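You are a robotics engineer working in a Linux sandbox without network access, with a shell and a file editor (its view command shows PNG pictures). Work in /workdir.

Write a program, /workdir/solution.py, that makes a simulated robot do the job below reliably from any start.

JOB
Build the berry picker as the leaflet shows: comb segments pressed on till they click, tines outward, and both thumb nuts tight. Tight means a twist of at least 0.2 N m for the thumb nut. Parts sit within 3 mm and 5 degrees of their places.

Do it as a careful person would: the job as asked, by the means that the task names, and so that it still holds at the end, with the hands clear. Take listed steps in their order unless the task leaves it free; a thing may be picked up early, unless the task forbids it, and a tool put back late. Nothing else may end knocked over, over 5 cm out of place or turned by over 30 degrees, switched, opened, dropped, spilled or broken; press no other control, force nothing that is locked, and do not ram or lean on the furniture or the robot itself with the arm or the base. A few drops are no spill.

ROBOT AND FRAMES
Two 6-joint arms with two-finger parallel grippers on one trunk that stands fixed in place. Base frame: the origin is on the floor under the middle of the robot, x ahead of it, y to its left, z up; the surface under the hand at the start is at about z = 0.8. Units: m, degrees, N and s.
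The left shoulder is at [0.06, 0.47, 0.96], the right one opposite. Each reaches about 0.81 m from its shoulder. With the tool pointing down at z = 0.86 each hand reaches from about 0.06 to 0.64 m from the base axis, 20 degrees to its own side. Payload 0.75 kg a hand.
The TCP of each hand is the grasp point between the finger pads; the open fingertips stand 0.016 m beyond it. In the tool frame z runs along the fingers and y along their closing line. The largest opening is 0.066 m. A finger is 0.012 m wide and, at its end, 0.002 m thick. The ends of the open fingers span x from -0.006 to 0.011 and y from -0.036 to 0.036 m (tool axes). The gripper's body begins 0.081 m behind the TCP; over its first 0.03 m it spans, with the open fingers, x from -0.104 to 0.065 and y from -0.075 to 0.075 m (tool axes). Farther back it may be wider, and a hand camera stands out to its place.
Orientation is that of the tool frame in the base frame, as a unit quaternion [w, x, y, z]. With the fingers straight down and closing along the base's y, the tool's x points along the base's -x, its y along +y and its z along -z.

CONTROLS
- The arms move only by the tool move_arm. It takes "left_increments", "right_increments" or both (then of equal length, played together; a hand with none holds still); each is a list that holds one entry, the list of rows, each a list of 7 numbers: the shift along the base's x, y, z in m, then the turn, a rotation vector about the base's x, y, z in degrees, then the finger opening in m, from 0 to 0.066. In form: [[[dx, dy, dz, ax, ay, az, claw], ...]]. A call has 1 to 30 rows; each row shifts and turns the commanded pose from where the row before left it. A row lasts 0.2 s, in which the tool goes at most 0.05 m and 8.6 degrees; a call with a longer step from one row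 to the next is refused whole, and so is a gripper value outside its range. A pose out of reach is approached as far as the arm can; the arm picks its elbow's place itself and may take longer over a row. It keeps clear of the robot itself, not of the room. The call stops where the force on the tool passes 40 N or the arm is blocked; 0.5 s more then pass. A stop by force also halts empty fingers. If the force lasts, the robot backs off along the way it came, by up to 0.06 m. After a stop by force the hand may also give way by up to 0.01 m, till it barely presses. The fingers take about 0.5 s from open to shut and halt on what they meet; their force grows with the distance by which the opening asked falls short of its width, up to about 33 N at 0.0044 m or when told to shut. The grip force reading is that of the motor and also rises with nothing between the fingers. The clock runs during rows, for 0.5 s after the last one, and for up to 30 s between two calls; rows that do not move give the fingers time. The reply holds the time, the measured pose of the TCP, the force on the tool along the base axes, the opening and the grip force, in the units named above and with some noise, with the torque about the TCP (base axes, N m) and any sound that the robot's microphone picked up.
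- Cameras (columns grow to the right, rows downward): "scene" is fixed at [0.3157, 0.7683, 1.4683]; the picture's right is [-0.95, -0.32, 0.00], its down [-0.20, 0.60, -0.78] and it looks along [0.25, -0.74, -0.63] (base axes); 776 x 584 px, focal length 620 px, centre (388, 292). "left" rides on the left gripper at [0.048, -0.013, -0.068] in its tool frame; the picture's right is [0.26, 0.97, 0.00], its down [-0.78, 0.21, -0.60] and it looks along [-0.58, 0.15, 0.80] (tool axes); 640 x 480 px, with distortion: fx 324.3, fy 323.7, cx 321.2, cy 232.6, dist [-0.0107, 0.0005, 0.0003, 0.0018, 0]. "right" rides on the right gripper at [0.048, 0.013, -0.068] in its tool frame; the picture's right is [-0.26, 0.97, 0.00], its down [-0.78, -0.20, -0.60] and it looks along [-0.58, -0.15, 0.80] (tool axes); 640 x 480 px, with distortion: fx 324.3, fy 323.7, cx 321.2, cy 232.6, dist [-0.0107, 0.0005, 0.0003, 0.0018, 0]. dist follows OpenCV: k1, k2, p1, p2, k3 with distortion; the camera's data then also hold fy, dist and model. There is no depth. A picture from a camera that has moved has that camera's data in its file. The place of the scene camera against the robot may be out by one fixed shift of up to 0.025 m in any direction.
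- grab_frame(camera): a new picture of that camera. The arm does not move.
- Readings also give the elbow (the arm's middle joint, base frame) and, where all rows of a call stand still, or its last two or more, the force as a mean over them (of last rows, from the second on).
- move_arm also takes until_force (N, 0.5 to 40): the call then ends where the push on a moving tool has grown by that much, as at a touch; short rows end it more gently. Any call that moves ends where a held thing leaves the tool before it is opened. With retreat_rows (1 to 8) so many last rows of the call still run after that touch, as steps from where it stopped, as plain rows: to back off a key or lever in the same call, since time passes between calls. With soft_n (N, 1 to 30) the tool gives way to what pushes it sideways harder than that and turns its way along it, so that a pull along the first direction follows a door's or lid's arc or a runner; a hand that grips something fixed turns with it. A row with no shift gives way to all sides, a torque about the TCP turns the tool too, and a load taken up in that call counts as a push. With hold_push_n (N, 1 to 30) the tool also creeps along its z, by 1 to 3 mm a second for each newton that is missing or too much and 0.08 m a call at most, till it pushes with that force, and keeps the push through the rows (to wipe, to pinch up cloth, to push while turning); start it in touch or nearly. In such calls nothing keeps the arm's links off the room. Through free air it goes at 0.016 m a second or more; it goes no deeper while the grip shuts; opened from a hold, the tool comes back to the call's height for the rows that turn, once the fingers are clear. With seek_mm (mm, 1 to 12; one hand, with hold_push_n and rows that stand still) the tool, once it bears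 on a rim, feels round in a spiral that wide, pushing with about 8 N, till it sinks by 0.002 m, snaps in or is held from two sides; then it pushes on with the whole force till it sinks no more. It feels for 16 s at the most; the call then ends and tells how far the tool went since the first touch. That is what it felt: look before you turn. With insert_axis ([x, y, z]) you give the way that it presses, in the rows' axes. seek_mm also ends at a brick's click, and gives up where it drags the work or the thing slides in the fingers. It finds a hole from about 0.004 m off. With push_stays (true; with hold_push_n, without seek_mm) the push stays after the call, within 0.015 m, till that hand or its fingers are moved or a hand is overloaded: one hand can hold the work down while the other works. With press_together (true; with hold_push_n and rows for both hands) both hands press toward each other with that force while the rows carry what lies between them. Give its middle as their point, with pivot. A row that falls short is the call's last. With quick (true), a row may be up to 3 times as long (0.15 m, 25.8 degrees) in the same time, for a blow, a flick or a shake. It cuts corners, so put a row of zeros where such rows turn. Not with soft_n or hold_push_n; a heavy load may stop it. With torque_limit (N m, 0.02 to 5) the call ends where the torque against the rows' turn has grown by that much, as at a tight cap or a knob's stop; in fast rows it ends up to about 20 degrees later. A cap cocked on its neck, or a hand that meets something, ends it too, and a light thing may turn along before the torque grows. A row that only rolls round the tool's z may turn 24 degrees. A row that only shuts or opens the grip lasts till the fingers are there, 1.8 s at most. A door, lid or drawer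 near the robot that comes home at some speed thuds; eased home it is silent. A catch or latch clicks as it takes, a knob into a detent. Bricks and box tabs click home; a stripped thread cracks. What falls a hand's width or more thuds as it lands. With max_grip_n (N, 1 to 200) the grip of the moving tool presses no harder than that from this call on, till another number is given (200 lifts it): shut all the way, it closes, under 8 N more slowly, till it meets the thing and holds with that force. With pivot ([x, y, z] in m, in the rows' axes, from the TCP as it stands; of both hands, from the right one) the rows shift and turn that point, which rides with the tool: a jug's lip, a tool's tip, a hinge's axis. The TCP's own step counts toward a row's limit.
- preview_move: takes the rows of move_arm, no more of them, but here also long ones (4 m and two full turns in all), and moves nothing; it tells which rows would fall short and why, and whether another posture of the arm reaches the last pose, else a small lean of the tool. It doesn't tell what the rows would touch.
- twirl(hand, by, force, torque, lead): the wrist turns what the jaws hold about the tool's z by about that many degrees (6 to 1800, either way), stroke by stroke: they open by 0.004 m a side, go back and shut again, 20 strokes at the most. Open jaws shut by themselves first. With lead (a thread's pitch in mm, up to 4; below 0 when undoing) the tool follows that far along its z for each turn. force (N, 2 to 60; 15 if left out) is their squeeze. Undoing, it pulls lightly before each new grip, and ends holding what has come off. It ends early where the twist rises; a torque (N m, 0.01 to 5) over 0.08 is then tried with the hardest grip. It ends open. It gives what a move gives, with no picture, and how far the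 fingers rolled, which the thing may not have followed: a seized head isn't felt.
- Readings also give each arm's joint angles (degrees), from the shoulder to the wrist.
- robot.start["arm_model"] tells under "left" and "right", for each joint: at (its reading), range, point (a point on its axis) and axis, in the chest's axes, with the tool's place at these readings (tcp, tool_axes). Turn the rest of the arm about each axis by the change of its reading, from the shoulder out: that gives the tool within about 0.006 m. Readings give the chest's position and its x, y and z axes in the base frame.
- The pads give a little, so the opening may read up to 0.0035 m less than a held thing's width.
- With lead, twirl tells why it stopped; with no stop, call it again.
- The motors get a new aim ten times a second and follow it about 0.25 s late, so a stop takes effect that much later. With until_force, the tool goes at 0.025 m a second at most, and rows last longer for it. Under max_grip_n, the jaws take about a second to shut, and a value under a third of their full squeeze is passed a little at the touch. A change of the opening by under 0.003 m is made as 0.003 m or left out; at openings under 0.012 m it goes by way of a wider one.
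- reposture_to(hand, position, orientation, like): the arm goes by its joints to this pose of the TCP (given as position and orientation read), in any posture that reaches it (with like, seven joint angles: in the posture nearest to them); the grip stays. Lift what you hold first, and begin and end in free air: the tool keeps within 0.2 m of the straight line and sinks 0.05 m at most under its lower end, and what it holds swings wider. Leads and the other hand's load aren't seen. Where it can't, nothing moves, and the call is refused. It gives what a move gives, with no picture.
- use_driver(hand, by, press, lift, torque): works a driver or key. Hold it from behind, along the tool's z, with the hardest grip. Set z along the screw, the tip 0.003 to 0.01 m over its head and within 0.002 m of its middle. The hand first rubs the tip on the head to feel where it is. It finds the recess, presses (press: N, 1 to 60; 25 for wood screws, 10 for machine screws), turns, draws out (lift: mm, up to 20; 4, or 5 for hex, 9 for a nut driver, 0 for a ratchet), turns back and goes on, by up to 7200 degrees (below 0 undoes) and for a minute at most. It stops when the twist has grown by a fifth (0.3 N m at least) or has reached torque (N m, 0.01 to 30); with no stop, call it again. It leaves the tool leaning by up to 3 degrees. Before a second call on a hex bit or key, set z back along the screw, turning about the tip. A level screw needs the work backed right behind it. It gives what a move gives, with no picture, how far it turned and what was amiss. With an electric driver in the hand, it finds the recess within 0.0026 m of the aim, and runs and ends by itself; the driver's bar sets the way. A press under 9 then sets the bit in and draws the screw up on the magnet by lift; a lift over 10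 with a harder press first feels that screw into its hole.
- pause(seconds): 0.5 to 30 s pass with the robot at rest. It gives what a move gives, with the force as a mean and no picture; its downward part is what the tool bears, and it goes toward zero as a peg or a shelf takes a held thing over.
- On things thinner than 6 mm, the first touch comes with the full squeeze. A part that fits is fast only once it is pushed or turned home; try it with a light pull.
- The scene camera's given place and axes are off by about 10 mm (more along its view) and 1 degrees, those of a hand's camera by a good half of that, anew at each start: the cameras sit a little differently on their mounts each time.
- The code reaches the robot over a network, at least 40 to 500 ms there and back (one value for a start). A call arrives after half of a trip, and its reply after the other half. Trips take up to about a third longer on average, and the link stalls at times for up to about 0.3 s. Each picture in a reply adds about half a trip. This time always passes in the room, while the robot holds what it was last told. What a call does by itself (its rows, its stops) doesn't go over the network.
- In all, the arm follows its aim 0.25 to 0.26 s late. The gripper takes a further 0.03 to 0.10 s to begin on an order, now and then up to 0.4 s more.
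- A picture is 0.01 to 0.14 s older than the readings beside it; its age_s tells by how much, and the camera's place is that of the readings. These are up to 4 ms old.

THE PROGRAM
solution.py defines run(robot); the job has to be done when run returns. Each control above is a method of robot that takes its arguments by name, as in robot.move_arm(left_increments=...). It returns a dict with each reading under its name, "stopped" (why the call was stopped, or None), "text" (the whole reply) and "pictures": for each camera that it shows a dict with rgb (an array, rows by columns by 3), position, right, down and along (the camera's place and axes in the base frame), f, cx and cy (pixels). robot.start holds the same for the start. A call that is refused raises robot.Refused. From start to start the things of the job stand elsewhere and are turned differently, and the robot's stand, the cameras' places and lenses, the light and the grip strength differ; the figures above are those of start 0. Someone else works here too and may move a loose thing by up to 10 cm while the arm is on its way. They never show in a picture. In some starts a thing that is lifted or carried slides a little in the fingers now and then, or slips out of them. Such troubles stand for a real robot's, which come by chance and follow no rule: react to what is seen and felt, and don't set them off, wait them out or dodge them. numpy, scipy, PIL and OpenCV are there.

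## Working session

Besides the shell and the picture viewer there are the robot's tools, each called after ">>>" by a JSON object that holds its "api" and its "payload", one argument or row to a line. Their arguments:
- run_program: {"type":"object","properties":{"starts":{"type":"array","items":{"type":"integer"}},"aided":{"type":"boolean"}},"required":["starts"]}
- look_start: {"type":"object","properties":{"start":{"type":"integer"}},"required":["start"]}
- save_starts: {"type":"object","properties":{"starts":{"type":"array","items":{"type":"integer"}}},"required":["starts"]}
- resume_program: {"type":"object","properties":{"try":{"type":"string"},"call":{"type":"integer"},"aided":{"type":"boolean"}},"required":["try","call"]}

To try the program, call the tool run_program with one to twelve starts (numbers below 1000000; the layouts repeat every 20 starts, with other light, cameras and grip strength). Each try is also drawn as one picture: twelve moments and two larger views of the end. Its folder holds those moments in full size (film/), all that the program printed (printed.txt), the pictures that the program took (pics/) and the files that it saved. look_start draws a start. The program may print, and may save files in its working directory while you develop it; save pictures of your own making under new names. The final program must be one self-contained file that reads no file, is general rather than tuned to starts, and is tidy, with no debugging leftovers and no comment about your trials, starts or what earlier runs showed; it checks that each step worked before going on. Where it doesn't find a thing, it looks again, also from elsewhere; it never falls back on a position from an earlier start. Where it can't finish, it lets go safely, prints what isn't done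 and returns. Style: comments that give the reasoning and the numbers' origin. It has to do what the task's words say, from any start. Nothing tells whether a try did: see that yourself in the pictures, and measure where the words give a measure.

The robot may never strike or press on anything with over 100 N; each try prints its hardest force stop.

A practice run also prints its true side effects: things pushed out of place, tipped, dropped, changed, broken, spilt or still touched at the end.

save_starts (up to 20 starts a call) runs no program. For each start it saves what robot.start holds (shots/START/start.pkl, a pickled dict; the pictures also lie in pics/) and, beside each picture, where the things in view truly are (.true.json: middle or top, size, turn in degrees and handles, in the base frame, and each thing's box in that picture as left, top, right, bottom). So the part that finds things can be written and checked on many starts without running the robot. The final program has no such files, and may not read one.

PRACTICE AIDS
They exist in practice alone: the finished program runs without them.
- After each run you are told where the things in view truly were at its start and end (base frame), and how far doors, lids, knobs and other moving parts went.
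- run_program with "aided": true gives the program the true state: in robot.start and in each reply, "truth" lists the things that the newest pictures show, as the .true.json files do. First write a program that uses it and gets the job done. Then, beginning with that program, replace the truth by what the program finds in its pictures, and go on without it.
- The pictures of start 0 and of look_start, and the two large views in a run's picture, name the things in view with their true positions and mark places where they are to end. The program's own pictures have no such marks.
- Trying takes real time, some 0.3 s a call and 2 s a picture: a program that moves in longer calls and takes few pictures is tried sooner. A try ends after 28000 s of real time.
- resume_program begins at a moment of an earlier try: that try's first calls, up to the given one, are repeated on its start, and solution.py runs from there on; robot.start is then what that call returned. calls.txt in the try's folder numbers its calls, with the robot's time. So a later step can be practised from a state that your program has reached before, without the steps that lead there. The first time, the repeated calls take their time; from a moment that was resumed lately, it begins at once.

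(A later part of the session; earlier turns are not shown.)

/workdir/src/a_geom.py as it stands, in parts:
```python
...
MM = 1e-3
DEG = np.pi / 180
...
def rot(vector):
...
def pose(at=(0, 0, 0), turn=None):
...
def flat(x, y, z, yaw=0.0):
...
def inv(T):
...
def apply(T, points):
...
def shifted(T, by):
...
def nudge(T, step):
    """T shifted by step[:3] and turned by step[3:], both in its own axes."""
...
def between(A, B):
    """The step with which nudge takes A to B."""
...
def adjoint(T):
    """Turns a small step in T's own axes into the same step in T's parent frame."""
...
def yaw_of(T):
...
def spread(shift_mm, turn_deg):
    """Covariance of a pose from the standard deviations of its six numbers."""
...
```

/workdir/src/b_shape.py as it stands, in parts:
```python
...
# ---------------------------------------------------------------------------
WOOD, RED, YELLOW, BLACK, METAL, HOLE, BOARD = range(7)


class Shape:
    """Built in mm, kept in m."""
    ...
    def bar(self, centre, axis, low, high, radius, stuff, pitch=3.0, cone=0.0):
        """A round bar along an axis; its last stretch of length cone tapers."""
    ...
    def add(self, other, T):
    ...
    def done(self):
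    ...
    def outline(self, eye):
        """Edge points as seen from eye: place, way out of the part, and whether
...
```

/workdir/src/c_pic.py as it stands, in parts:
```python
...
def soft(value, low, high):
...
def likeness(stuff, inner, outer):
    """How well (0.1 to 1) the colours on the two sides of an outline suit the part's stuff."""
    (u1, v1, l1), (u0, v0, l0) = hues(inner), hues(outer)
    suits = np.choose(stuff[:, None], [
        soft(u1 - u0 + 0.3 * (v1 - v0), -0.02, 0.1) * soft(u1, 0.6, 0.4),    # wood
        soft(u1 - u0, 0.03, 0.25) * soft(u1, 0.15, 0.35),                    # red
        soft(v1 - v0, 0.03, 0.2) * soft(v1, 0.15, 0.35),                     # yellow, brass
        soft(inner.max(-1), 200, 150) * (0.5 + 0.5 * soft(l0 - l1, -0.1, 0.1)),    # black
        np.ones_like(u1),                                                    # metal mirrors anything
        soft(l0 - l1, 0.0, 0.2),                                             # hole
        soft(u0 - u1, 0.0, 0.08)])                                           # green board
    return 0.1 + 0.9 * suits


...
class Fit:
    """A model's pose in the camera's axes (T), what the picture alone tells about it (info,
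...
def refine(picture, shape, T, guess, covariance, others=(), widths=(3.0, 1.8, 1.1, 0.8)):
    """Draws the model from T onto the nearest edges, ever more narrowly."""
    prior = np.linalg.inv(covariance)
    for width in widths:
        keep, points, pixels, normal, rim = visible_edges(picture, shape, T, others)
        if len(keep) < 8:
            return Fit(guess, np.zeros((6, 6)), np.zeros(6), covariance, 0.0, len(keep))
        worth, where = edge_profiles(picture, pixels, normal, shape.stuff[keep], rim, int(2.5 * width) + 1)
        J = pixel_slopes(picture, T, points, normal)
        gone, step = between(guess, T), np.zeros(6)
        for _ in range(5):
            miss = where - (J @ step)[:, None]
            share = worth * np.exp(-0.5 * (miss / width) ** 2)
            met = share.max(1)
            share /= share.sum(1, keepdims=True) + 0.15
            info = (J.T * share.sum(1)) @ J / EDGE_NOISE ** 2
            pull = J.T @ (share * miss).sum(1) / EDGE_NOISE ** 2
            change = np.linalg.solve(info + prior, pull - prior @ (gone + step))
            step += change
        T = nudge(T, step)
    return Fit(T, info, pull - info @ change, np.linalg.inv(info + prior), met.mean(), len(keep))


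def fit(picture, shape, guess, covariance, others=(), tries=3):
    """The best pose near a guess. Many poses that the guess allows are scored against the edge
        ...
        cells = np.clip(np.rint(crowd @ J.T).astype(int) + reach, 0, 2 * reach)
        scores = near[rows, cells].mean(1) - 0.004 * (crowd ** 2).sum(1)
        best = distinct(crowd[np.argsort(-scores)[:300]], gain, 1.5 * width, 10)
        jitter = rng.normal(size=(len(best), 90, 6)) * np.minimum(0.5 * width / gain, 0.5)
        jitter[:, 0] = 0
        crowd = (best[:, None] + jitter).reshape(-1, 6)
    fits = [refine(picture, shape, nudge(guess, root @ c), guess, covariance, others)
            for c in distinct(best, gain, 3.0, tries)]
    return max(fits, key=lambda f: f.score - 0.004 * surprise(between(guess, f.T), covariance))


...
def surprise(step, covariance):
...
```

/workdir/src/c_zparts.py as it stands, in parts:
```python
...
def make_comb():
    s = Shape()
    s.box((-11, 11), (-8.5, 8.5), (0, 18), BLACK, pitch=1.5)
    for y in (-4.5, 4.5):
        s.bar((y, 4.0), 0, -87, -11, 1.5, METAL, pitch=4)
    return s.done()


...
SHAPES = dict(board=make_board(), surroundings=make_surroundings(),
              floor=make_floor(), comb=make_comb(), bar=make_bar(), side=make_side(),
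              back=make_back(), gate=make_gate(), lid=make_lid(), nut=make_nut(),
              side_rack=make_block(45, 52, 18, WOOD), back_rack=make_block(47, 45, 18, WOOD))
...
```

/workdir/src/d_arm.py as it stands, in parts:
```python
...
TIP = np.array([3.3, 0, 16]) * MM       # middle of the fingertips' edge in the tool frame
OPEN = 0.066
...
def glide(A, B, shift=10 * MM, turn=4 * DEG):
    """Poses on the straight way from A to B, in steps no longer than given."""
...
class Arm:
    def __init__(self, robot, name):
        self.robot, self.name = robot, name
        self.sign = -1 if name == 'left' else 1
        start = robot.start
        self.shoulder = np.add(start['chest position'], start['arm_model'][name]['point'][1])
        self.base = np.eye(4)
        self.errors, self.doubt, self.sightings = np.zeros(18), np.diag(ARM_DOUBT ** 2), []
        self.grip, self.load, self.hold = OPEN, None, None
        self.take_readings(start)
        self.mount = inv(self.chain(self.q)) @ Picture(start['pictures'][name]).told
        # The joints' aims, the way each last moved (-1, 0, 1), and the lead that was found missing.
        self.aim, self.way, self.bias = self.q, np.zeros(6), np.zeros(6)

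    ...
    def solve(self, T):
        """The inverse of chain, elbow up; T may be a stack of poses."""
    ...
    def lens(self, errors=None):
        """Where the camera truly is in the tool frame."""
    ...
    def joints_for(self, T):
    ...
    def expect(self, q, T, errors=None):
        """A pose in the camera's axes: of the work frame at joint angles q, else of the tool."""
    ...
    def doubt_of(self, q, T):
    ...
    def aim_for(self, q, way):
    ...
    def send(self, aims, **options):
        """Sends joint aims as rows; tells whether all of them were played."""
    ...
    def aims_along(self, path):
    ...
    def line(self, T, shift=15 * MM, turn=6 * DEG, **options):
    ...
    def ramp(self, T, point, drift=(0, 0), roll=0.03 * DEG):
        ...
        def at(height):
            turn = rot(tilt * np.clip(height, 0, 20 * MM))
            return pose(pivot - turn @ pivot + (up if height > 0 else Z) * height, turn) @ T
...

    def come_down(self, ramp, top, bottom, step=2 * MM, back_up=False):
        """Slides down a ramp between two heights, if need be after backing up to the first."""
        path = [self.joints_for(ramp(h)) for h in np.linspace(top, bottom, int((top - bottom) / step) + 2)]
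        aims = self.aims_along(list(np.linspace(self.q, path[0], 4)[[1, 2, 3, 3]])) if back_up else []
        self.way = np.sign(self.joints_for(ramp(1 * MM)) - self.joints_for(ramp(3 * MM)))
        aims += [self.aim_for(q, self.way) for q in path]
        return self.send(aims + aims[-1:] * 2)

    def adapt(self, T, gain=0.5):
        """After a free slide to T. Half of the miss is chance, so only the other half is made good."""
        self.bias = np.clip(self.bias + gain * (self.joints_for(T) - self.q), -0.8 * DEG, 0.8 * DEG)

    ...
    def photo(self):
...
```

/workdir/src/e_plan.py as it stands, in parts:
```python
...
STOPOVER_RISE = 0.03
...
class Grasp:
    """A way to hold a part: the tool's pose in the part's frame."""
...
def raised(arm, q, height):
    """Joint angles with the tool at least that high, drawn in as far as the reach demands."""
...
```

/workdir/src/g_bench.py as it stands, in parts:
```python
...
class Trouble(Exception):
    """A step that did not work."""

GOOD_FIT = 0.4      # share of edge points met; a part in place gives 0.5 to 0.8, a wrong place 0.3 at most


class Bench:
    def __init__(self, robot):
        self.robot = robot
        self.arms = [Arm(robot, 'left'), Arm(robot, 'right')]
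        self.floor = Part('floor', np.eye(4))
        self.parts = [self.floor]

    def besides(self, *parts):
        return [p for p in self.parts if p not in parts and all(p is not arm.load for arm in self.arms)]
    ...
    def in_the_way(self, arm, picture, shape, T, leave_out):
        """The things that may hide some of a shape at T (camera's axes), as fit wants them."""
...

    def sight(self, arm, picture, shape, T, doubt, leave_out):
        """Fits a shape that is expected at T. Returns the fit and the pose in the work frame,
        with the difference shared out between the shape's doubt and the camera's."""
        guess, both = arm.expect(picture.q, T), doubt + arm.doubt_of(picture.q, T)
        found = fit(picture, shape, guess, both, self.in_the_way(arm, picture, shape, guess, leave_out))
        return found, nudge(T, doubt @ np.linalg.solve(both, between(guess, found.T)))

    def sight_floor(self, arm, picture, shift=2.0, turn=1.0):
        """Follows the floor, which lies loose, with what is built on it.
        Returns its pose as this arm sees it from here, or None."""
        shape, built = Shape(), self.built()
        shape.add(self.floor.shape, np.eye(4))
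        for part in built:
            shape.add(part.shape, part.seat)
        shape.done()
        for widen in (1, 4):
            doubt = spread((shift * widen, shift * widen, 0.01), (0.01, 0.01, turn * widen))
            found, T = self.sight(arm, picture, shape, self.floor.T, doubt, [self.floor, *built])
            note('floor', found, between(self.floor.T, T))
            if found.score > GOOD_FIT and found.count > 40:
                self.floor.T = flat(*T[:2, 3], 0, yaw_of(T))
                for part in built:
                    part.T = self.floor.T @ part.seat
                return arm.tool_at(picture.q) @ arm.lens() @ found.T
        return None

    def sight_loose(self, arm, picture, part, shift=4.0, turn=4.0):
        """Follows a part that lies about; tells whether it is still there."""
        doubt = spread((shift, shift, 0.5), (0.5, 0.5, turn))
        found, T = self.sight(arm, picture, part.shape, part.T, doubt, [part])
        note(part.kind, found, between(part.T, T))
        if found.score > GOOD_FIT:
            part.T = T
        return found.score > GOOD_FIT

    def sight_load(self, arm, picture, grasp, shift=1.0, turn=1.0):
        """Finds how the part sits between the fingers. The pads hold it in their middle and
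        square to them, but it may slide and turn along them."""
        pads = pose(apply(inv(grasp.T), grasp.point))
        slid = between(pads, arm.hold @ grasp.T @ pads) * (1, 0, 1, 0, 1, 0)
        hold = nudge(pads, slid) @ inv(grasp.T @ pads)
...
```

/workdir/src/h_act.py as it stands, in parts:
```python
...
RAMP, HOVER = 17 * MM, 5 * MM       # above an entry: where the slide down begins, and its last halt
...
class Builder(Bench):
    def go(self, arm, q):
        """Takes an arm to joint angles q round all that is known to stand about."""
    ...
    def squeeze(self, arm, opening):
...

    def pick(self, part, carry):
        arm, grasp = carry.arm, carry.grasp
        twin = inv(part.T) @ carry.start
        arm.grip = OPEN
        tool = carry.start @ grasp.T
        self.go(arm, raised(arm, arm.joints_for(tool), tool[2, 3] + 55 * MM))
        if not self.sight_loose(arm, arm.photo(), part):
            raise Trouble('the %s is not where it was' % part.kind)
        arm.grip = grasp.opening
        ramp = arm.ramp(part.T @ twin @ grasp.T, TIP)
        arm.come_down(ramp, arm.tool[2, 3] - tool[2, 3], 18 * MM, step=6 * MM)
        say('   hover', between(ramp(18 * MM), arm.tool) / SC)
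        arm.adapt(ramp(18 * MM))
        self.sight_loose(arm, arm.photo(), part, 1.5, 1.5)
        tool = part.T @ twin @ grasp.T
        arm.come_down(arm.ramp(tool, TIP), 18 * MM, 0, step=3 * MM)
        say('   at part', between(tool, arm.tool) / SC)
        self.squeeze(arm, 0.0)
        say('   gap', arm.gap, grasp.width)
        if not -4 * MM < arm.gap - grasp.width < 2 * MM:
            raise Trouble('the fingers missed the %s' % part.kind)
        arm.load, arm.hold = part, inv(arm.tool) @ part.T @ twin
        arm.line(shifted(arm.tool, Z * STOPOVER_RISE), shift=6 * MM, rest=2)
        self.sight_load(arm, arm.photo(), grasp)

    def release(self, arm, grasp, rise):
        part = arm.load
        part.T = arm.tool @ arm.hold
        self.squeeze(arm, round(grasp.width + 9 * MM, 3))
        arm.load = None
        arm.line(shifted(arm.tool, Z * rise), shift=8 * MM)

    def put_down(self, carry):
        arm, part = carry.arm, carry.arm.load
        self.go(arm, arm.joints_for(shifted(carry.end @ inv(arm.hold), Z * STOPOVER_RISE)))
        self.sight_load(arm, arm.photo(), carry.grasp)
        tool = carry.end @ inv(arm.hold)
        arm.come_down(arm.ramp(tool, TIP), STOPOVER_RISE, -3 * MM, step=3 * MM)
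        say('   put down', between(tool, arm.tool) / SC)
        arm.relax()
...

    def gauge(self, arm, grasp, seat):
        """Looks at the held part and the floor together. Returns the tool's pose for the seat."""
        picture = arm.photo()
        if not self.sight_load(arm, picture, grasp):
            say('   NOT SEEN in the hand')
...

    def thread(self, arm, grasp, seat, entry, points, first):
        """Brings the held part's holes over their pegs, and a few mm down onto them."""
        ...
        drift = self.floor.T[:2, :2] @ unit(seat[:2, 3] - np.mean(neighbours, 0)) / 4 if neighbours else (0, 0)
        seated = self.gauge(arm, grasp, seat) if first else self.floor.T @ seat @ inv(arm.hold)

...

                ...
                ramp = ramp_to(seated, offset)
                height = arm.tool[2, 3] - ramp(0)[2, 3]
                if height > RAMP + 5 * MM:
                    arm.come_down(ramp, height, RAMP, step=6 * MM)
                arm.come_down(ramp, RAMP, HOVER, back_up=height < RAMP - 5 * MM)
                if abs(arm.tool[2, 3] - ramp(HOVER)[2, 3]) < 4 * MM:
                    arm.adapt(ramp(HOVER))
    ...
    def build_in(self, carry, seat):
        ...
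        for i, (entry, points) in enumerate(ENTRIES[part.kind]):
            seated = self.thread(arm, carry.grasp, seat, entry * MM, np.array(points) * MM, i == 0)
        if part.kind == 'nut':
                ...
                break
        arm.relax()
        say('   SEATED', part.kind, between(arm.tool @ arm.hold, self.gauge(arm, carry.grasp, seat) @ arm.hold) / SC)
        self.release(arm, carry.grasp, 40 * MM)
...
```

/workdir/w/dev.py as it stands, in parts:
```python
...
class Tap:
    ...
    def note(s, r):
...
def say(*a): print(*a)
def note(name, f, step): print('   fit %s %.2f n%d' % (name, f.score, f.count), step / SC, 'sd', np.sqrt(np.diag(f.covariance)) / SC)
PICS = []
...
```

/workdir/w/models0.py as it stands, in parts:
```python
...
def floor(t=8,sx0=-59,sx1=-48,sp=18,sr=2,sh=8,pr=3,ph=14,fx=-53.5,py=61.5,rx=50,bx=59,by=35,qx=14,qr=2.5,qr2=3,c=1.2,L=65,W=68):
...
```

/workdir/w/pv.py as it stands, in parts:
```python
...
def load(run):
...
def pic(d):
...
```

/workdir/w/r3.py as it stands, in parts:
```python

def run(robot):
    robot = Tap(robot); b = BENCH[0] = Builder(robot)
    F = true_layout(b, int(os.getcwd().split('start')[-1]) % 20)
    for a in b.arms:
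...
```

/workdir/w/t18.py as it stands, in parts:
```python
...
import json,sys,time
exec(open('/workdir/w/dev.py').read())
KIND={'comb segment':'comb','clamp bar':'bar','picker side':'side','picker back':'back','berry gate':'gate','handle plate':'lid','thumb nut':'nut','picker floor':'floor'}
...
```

View /workdir/w/a.png

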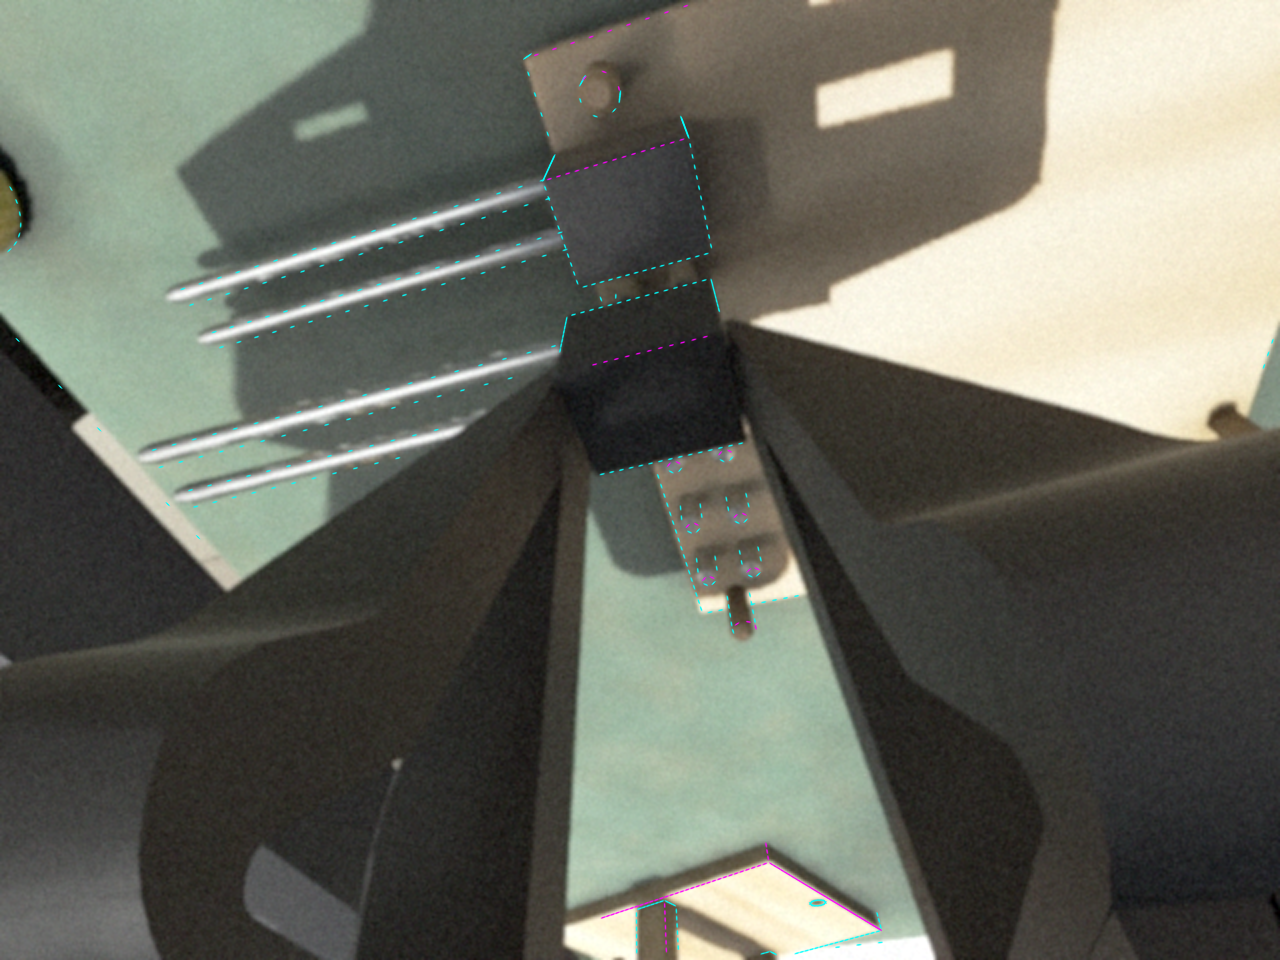

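```bash
cd /workdir; python - <<'EOF'
s=open('src/b_shape.py').read()
s=s.replace('''WOOD, RED, YELLOW, BLACK, METAL, HOLE, BOARD = range(7)
''','''WOOD, RED, YELLOW, BLACK, METAL, HOLE, BOARD, TINE = range(8)
# How much an edge counts in a fit. Bright metal mirrors its ground, which shifts its outline.
TRUST = np.array([1, 1, 1, 1, 0.7, 1, 1, 0.06])
''')
open('src/b_shape.py','w').write(s)
s=open('src/c_zparts.py').read()
s=s.replace("s.bar((y, 4.0), 0, -87, -11, 1.5, METAL, pitch=4)","s.bar((y, 4.0), 0, -87, -11, 1.5, TINE, pitch=4)")
open('src/c_zparts.py','w').write(s)
s=open('src/c_pic.py').read()
s=s.replace('''        soft(u0 - u1, 0.0, 0.08)])                                           # green board
''','''        soft(u0 - u1, 0.0, 0.08),                                            # green board
        np.ones_like(u1)])                                                   # tine
''')
s=s.replace('''            share /= share.sum(1, keepdims=True) + 0.15
''','''            share *= TRUST[shape.stuff[keep], None] / (share.sum(1, keepdims=True) + 0.15)
''')
open('src/c_pic.py','w').write(s)
EOF
cd w; cat > t26.py <<'EOF'
import sys
from pv import *
SC=np.r_[[MM]*3,[DEG]*3]
for run,idx in (('010_start7',range(16,35,2)),('010_start2',[16,17,18,19]),('010_start2',[23,24]),('008_start2',[16,17,18,19]),('008_start2',[23,24,25,26])):
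    D=load(run);H=D[idx[0]]['hold'][1]
    # project on the pads
    g=Grasp(X if (H[:3,:3]@X)[1]>0 else -X,22,(0,0,12.5),5,0,0);pads=pose(apply(inv(g.T),g.point))
    slid=between(pads,H@g.T@pads)*(1,0,1,0,1,0);hold=nudge(pads,slid)@inv(g.T@pads);A=adjoint(inv(hold)@pads);print(run)
    for i in idx:
        p=pic(D[i]);o=[]
        for sh,tu in((.3,.4),(4,6)):
            f=fit(p,SHAPES['comb'],inv(p.lens)@hold,A@spread((sh,.15,sh),(.25,tu,.25))@A.T);o+=[round(f.score,2),between(hold,p.lens@f.T)/SC]
        print(i,*o)
EOF
python t26.py
```

```text
010_start7
16 0.66 [-0.18 -0.29  0.34 -0.18  0.03 -0.09] 0.63 [-0.07 -0.54  1.26  1.34  0.05 -0.19]
18 0.41 [-0.24 -0.25  0.26  0.16  0.02 -0.11] 0.51 [-0.09 -2.48  3.3  -1.41  0.04 -0.16]
20 0.41 [-0.13 -0.33  0.32  0.11 -0.   -0.03] 0.53 [ -0.01  -2.73   0.81 -13.37   0.05  -0.08]
22 0.43 [-0.15 -0.36  0.35  0.06  0.04 -0.06] 0.46 [-0.04 -0.76  1.32  0.55  0.06 -0.1 ]
24 0.39 [-0.15 -0.39  0.37 -0.    0.04 -0.05] 0.4 [-0.06 -0.71  1.32  0.74  0.04 -0.12]
26 0.44 [-0.17 -0.33  0.35  0.09  0.04 -0.07] 0.52 [-0.11 -0.73  0.73 -1.61 -0.    0.01]
28 0.39 [-0.16 -0.33  0.36  0.04  0.05 -0.1 ] 0.47 [-0.06 -0.66  1.31  0.86  0.05 -0.17]
30 0.35 [-0.15 -0.31  0.41  0.04  0.05 -0.08] 0.44 [-0.05 -0.66  1.38  0.69  0.06 -0.13]
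32 0.41 [-0.16 -0.32  0.45 -0.02  0.04 -0.04] 0.47 [-0.03 -0.73  1.46  0.35  0.05 -0.06]
34 0.4 [-0.17 -0.32  0.45 -0.04  0.03 -0.03] 0.5 [-0.1  -4.34  5.41 -4.45  0.09 -0.17]
010_start2
16 0.49 [-0.14 -0.22 -0.24 -0.37  0.05 -0.12] 0.49 [-0.17 -0.18 -0.57 -1.11  0.07 -0.14]
17 0.44 [-0.16 -0.24 -0.22  0.11  0.12 -0.26] 0.45 [-0.16 -0.18 -0.26  0.37  0.11 -0.25]
18 0.36 [ 0.02 -0.23 -0.21 -0.03  0.08 -0.1 ] 0.48 [ -0.02  -0.53  -1.89 -12.07   0.05  -0.01]
19 0.41 [-0.15 -0.3  -0.15 -0.11  0.1  -0.16] 0.4 [-0.16 -0.35 -0.21 -0.51  0.1  -0.17]
010_start2
23 0.44 [-0.17  0.37 -0.49 -0.03  0.09  0.16] 0.47 [-0.2   0.16 -1.01  0.19  0.09  0.13]
24 0.36 [-0.13  0.37 -0.52 -0.17  0.05  0.1 ] 0.45 [-0.24  0.22 -2.35  6.2   0.1   0.11]
008_start2
16 0.54 [-0.23 -0.02 -0.03 -0.18  0.13 -0.23] 0.54 [-0.24 -0.03 -0.1  -0.45  0.15 -0.24]
17 0.48 [-0.14 -0.11  0.04  0.39  0.11 -0.17] 0.48 [-0.05 -0.21  0.5   1.51  0.1  -0.1 ]
18 0.48 [-0.1  -0.08  0.04  0.11  0.11 -0.07] 0.49 [-0.08 -0.19  0.41  1.11  0.11 -0.09]
19 0.45 [-0.24  0.06  0.76 -0.29  0.11 -0.1 ] 0.53 [-0.2  -0.92  2.31 -0.3   0.14 -0.12]
008_start2
23 0.39 [ 0.01  0.47 -0.06  0.06  0.11 -0.2 ] 0.4 [ 0.08  1.05 -0.93  0.14  0.08 -0.2 ]
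24 0.4 [ 0.04  0.43  0.   -0.01  0.09 -0.17] 0.45 [-0.11  7.02 -6.48  8.06  0.05 -0.06]
25 0.35 [-0.05  0.43  0.04  0.02  0.06 -0.09] 0.35 [-0.02  0.68 -0.42 -0.06  0.05 -0.09]
26 0.24 [-0.02 -0.5  -0.33 -0.06  0.03 -0.03] 0.38 [ 0.02  0.66  6.15  0.42  0.04 -0.08]
```

```bash
cd /workdir; python - <<'EOF'
s=open('src/c_pic.py').read()
s=s.replace('''    return Fit(T, info, pull - info @ change, np.linalg.inv(info + prior), met.mean(), len(keep))
''','''    score = np.average(met, weights=np.sqrt(TRUST[shape.stuff[keep]]))
    return Fit(T, info, pull - info @ change, np.linalg.inv(info + prior), score, len(keep))
''')
s=s.replace('''    return max(fits, key=lambda f: f.score - 0.004 * surprise(between(guess, f.T), covariance))
''','''    for f in fits:      # a pose must not gain by hiding the edges that don't suit it
        f.score *= min(f.count / len(keep), 1)
    return max(fits, key=lambda f: f.score - 0.004 * surprise(between(guess, f.T), covariance))
''')
open('src/c_pic.py','w').write(s)

s=open('src/g_bench.py').read()
a=s.index('GOOD_FIT =');b=s.index('class Bench')
s=s[:a]+'''# Shares of edge points met. A part in its place gives 0.45 to 0.8, in deep shade down to 0.3;
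# a wrong place gives 0.2, seldom more.
GOOD_FIT, FAIR_FIT = 0.45, 0.28


'''+s[b:]
a=s.index('    def sight(')
s=s[:a]+'''    def sight(self, arm, picture, shape, T, doubt, leave_out):
        """Fits a shape that is expected at T. Adds to the fit its pose in the work frame: as this
        arm sees it from here (seen), and with the camera's share of the difference taken off (true)."""
        guess, both = arm.expect(picture.q, T), doubt + arm.doubt_of(picture.q, T)
        found = fit(picture, shape, guess, both, self.in_the_way(arm, picture, shape, guess, leave_out))
        step = between(guess, found.T)
        found.seen, found.true = nudge(T, step), nudge(T, doubt @ np.linalg.solve(both, step))
        return found

    def sight_floor(self, arm, picture, shift=1.5, turn=0.8):
        """Follows the floor, which lies loose, with what is built on it.
        Returns its pose as this arm sees it from here, or None."""
        shape, built, fits = Shape(), self.built(), []
        shape.add(self.floor.shape, np.eye(4))
        for part in built:
            shape.add(part.shape, part.seat)
        shape.done()
        for widen in (1, 4):
            doubt = spread((shift * widen, shift * widen, 0.01), (0.01, 0.01, turn * widen))
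            fits.append(self.sight(arm, picture, shape, self.floor.T, doubt, [self.floor, *built]))
            note('floor', fits[-1], between(self.floor.T, fits[-1].seen))
            if fits[-1].score > GOOD_FIT:
                break
        found = fits[-1] if fits[-1].score > fits[0].score + 0.05 else fits[0]
        if found.score < FAIR_FIT or found.count < 40:
            return None
        self.floor.T = flat(*found.true[:2, 3], 0, yaw_of(found.true))
        for part in built:
            part.T = self.floor.T @ part.seat
        return found.seen

    def sight_loose(self, arm, picture, part, shift=4.0, turn=4.0):
        """Follows a part that lies about. Returns its pose as this arm sees it, or None."""
        found = self.sight(arm, picture, part.shape, part.T, spread((shift, shift, 0.2), (0.2, 0.2, turn)), [part])
        note(part.kind, found, between(part.T, found.seen))
        if found.score < FAIR_FIT:
            return None
        part.T = found.true
        return found.seen

    def sight_load(self, arm, picture):
        """Checks how the part sits between the fingers; tells whether it has been seen there.

        One camera tells little along its line of sight, so the hold found at the picking stands
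        until the part has plainly slid down the pads or turned on them."""
        A = adjoint(inv(arm.taken) @ pose(TIP - Z * 4 * MM))
        guess = inv(arm.lens()) @ arm.taken
        kept, slid = (fit(picture, arm.load.shape, guess, A @ doubt @ A.T) for doubt in (
            spread((0.3, 0.15, 0.3), (0.25, 0.4, 0.25)), spread((1.0, 0.15, 4.0), (0.25, 6.0, 0.25))))
        note('held ' + arm.load.kind, kept, between(guess, kept.T))
        if slid.score > kept.score + 0.05: note('     slid?', slid, between(guess, slid.T))
        if slid.score > max(kept.score + 0.2, GOOD_FIT):
            say('   SLID')
            arm.hold = arm.taken = arm.lens() @ slid.T
        elif kept.score > FAIR_FIT:
            arm.hold = arm.lens() @ kept.T
        return max(kept.score, slid.score) > FAIR_FIT
'''
open('src/g_bench.py','w').write(s)

s=open('src/h_act.py').read()
a=s.index('    def pick(');b=s.index('    def release(')
s=s[:a]+'''    def pick(self, part, carry):
        arm, grasp = carry.arm, carry.grasp
        twin = inv(part.T) @ carry.start
        arm.grip = OPEN
        tool = carry.start @ grasp.T
        self.go(arm, raised(arm, arm.joints_for(tool), tool[2, 3] + 55 * MM))
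        if self.sight_loose(arm, arm.photo(), part) is None:
            raise Trouble('the %s is not where it was' % part.kind)
        arm.grip = grasp.opening
        arm.line(arm.ramp(part.T @ twin @ grasp.T, TIP)(20 * MM), shift=10 * MM, rest=2)
        seen = self.sight_loose(arm, arm.photo(), part, 1.5, 1.5)
        if seen is None:
            raise Trouble('the %s is not where it was' % part.kind)
        ramp = arm.ramp(seen @ twin @ grasp.T, TIP)
        arm.come_down(ramp, 20 * MM, 7 * MM, step=3 * MM, fresh=True)
        say('   hover', between(ramp(7 * MM), arm.tool) / SC)
        arm.adapt(ramp(7 * MM))
        arm.come_down(ramp, 7 * MM, 0)
        say('   at part', between(ramp(0), arm.tool) / SC)
        self.squeeze(arm, 0.0)
        say('   gap', arm.gap, grasp.width)
        if not -4 * MM < arm.gap - grasp.width < 2 * MM:
            raise Trouble('the fingers missed the %s' % part.kind)
        # The pads have drawn the part into their middle and turned it square to them.
        pads = pose(apply(inv(grasp.T), grasp.point))
        slid = between(pads, inv(arm.tool) @ seen @ twin @ grasp.T @ pads) * (1, 0, 1, 0, 1, 0)
        arm.load = part
        arm.hold = arm.taken = nudge(pads, slid) @ inv(grasp.T @ pads)
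        arm.line(shifted(arm.tool, Z * STOPOVER_RISE), shift=6 * MM, rest=2)
        self.sight_load(arm, arm.photo())

'''+s[b:]
s=s.replace("self.sight_load(arm, arm.photo(), carry.grasp)","self.sight_load(arm, arm.photo())").replace("self.sight_load(arm, picture, grasp)","self.sight_load(arm, picture)")
s=s.replace("def gauge(self, arm, grasp, seat)","def gauge(self, arm, seat)").replace("self.gauge(arm, grasp, seat)","self.gauge(arm, seat)").replace("self.gauge(arm, carry.grasp, seat)","self.gauge(arm, seat)").replace("def thread(self, arm, grasp, seat","def thread(self, arm, seat").replace("self.thread(arm, carry.grasp, seat","self.thread(arm, seat")
s=s.replace('''                height = arm.tool[2, 3] - ramp(0)[2, 3]
                if height > RAMP + 5 * MM:
                    arm.come_down(ramp, height, RAMP, step=6 * MM)
                arm.come_down(ramp, RAMP, HOVER, back_up=height < RAMP - 5 * MM)
''','''                arm.come_down(ramp, RAMP, HOVER, fresh=True)
''')
s=s.replace("arm.come_down(arm.ramp(tool, TIP), STOPOVER_RISE, -3 * MM, step=3 * MM)","arm.come_down(arm.ramp(tool, TIP), RAMP, -3 * MM, step=3 * MM, fresh=True)")
open('src/h_act.py','w').write(s)

s=open('src/d_arm.py').read()
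a=s.index('    def come_down(');b=s.index('    def adapt(')
s=s[:a]+'''    def come_down(self, ramp, top, bottom, step=2 * MM, fresh=False):
        """Slides down a ramp between two heights; if fresh, it goes to the first of them first."""
        path = [self.joints_for(ramp(h)) for h in np.linspace(top, bottom, int((top - bottom) / step) + 2)]
        aims = self.aims_along([*self.joints_for(glide(self.tool, ramp(top), 6 * MM)), path[0]]) if fresh else []
        self.way = np.sign(self.joints_for(ramp(1 * MM)) - self.joints_for(ramp(3 * MM)))
        aims += [self.aim_for(q, self.way) for q in path]
        return self.send(aims + aims[-1:] * 2)

'''+s[b:]
s=s.replace("turn = rot(tilt * np.clip(height, 0, 20 * MM))","turn = rot(tilt * max(height, 0))")
s=s.replace("self.grip, self.load, self.hold = OPEN, None, None","self.grip, self.load = OPEN, None\n        self.hold = self.taken = None       # the load's pose in the tool frame: now, and when it was taken")
open('src/d_arm.py','w').write(s)

s=open('w/dev.py').read()
s=s.replace("def note(name, f, step): print('   fit %s %.2f n%d' % (name, f.score, f.count), step / SC, 'sd', np.sqrt(np.diag(f.covariance)) / SC)","def note(name, f, step): print('   fit %s %.2f n%d' % (name, f.score, f.count), (step / SC).round(1))")
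s+='''
def quiet(f):
    """the tool's reply shows the tail of the prints, so they go to a file of their own"""
    def run(robot):
        import sys, traceback
        out = sys.stdout; sys.stdout = open('log.txt', 'w', buffering=1)
        try: f(robot)
        except Exception: traceback.print_exc(file=sys.stdout)
        finally:
            sys.stdout = out; print(''.join(open('log.txt').readlines()[-3:])[-500:])
    return run
'''
open('w/dev.py','w').write(s)
s=open('w/r3.py').read().replace("\ndef run(robot):","\n@quiet\ndef run(robot):")
open('w/r3.py','w').write(s)
EOF
w/mk.sh w/dev.py w/x1.py w/r3.py
```

```text
(no output)
```

>>> {"api": "run_program", "payload": {
  "starts": [2,7],
  "aided": true
}}

```text
start 2: the program ran to its end; ended at 71 s after 34 calls; force stops 0; side effects: none; picture: runs/011_start2/film.png
truly, at the start (base frame, m): clamp bar middle [0.435, -0.315, 0.829], turned -90.0 degrees; picker side middle [0.505, 0.235, 0.852], turned -90.0 degrees; picker side middle [0.505, 0.175, 0.852], turned -90.0 degrees; picker back middle [0.555, -0.295, 0.852], turned -90.0 degrees; berry gate middle [0.505, -0.295, 0.847], turned -90.0 degrees; handle plate middle [0.314, -0.358, 0.84], turned -156.0 degrees; comb segment middle [0.397, 0.311, 0.824], turned 80.0 degrees; comb segment middle [0.501, 0.104, 0.824], turned 58.0 degrees; comb segment middle [0.345, 0.211, 0.824], turned -90.0 degrees; comb segment middle [0.288, 0.166, 0.824], turned -84.0 degrees; comb segment middle [0.345, 0.115, 0.824], turned -90.0 degrees; comb segment middle [0.288, -0.161, 0.824], turned -89.0 degrees; thumb nut middle [0.282, -0.089, 0.823], turned -2.0 degrees; thumb nut middle [0.25, 0.032, 0.823], turned -71.0 degrees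; picker floor middle [0.425, -0.045, 0.862], turned -90.0 degrees; picker work board middle [0.445, -0.045, 0.807], turned -90.0 degrees
truly, at the end (base frame, m): clamp bar middle [0.435, -0.315, 0.829], turned -90.0 degrees; picker side middle [0.505, 0.235, 0.852], turned -90.0 degrees; picker side middle [0.505, 0.175, 0.852], turned -90.0 degrees; picker back middle [0.555, -0.295, 0.852], turned -90.0 degrees; berry gate middle [0.505, -0.295, 0.847], turned -90.0 degrees; handle plate middle [0.314, -0.358, 0.84], turned -156.0 degrees; comb segment middle [0.397, 0.311, 0.824], turned 80.0 degrees; comb segment middle [0.501, 0.104, 0.824], turned 58.0 degrees; comb segment middle [0.407, 0.275, 0.824], turned -92.0 degrees; comb segment middle [0.288, 0.166, 0.824], turned -84.0 degrees; comb segment middle [0.345, 0.115, 0.824], turned -90.0 degrees; comb segment middle [0.288, -0.161, 0.824], turned -89.0 degrees; thumb nut middle [0.282, -0.089, 0.823], turned -2.0 degrees; thumb nut middle [0.25, 0.032, 0.823], turned -71.0 degrees; side wall block middle [0.515, 0.205, 0.824], turned 0.0 degrees; picker floor middle [0.425, -0.045, 0.862], turned -90.0 degrees
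  [pic 14 call 34]
   fit comb 0.14 n187 [-9.8  5.4 -0.4 -0.1  0.2 -1.4]
END the comb is not where it was

start 7: the program ran to its end; ended at 410 s after 200 calls; force stops 0; side effects: picker comb3 is still touched; picture: runs/011_start7/film.png
truly, at the start (base frame, m): clamp bar middle [0.444, -0.353, 0.822], turned -104.0 degrees; picker side middle [0.505, 0.285, 0.852], turned -90.0 degrees; picker side middle [0.505, 0.225, 0.852], turned -90.0 degrees; picker back middle [0.555, -0.245, 0.852], turned -90.0 degrees; berry gate middle [0.505, -0.245, 0.847], turned -90.0 degrees; handle plate middle [0.336, -0.295, 0.84], turned 88.0 degrees; comb segment middle [0.38, 0.375, 0.824], turned -113.0 degrees; comb segment middle [0.302, 0.319, 0.824], turned 87.0 degrees; comb segment middle [0.393, 0.252, 0.824], turned 21.0 degrees; comb segment middle [0.477, 0.137, 0.824], turned 48.0 degrees; comb segment middle [0.289, 0.205, 0.824], turned -78.0 degrees; comb segment middle [0.31, 0.114, 0.824], turned -146.0 degrees; thumb nut middle [0.337, -0.187, 0.823], turned 14.0 degrees; thumb nut middle [0.258, 0.012, 0.823], turned -90.0 degrees; picker floor middle [0.425, 0.005, 0.862], turned -90.0 degrees; picker work board middle [0.445, 0.005, 0.807], turned -90.0 degrees
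truly, at the end (base frame, m): clamp bar middle [0.444, -0.353, 0.822], turned -105.0 degrees; picker side middle [0.505, 0.285, 0.852], turned -90.0 degrees; picker side middle [0.505, 0.225, 0.852], turned -90.0 degrees; picker back middle [0.555, -0.245, 0.852], turned -90.0 degrees; berry gate middle [0.505, -0.245, 0.847], turned -90.0 degrees; handle plate middle [0.336, -0.295, 0.84], turned 88.0 degrees; comb segment middle [0.38, 0.375, 0.824], turned -113.0 degrees; comb segment middle [0.331, 0.02, 0.834], turned -92.0 degrees; comb segment middle [0.331, -0.005, 0.847], turned -92.0 degrees; comb segment middle [0.332, 0.056, 0.834], turned -92.0 degrees; comb segment middle [0.331, 0.038, 0.834], turned -92.0 degrees; comb segment middle [0.31, 0.114, 0.824], turned -146.0 degrees; thumb nut middle [0.337, -0.187, 0.823], turned 14.0 degrees; thumb nut middle [0.258, 0.012, 0.823], turned -90.0 degrees; picker floor middle [0.423, 0.008, 0.862], turned -92.0 degrees; picker work board middle [0.445, 0.005, 0.807], turned -90.0 degrees
   miss [[1.9, -5.3, 5.5], [1.9, -5.5, 5.6]]
   ENTRY comb 7 loops 3 sunk [[-1.7, 6.6, -1.6], [-1.7, 6.8, -1.7]] [6.7, -12.2, 0.7] time_s: 409.6
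END the comb does not go on
```

```bash
cd /workdir; wc -l src/* w/*.py; cat w/mk.sh
```

```text
    90 src/a_geom.py
   141 src/b_shape.py
   200 src/c_pic.py
   148 src/c_zparts.py
   277 src/d_arm.py
   233 src/e_plan.py
    97 src/g_bench.py
   165 src/h_act.py
    32 w/ba.py
    54 w/base.py
    79 w/dev.py
    21 w/eng.py
    26 w/kin.py
    19 w/lay.py
    59 w/models0.py
     9 w/mont.py
    16 w/pnp.py
    25 w/pv.py
    62 w/r1.py
    59 w/r2.py
    21 w/r3.py
    28 w/r4.py
    19 w/t1.py
    29 w/t10.py
    43 w/t11.py
    14 w/t12.py
    20 w/t13.py
    14 w/t14.py
     8 w/t15.py
    16 w/t16.py
    14 w/t17.py
    33 w/t18.py
    14 w/t19.py
    17 w/t2.py
    21 w/t20.py
    12 w/t21.py
    24 w/t22.py
    12 w/t23.py
    26 w/t24.py
    11 w/t25.py
    13 w/t26.py
    28 w/t3.py
     9 w/t4.py
    12 w/t5.py
    19 w/t6.py
    18 w/t7.py
    23 w/t8.py
    24 w/t9.py
    32 w/x1.py
  2386 total
#!/bin/bash
# usage: mk.sh extra.py...  -> solution.py
cd /workdir; cat src/[a-x]_*.py "$@" > solution.py; python -c "import ast;ast.parse(open('solution.py').read())"
```

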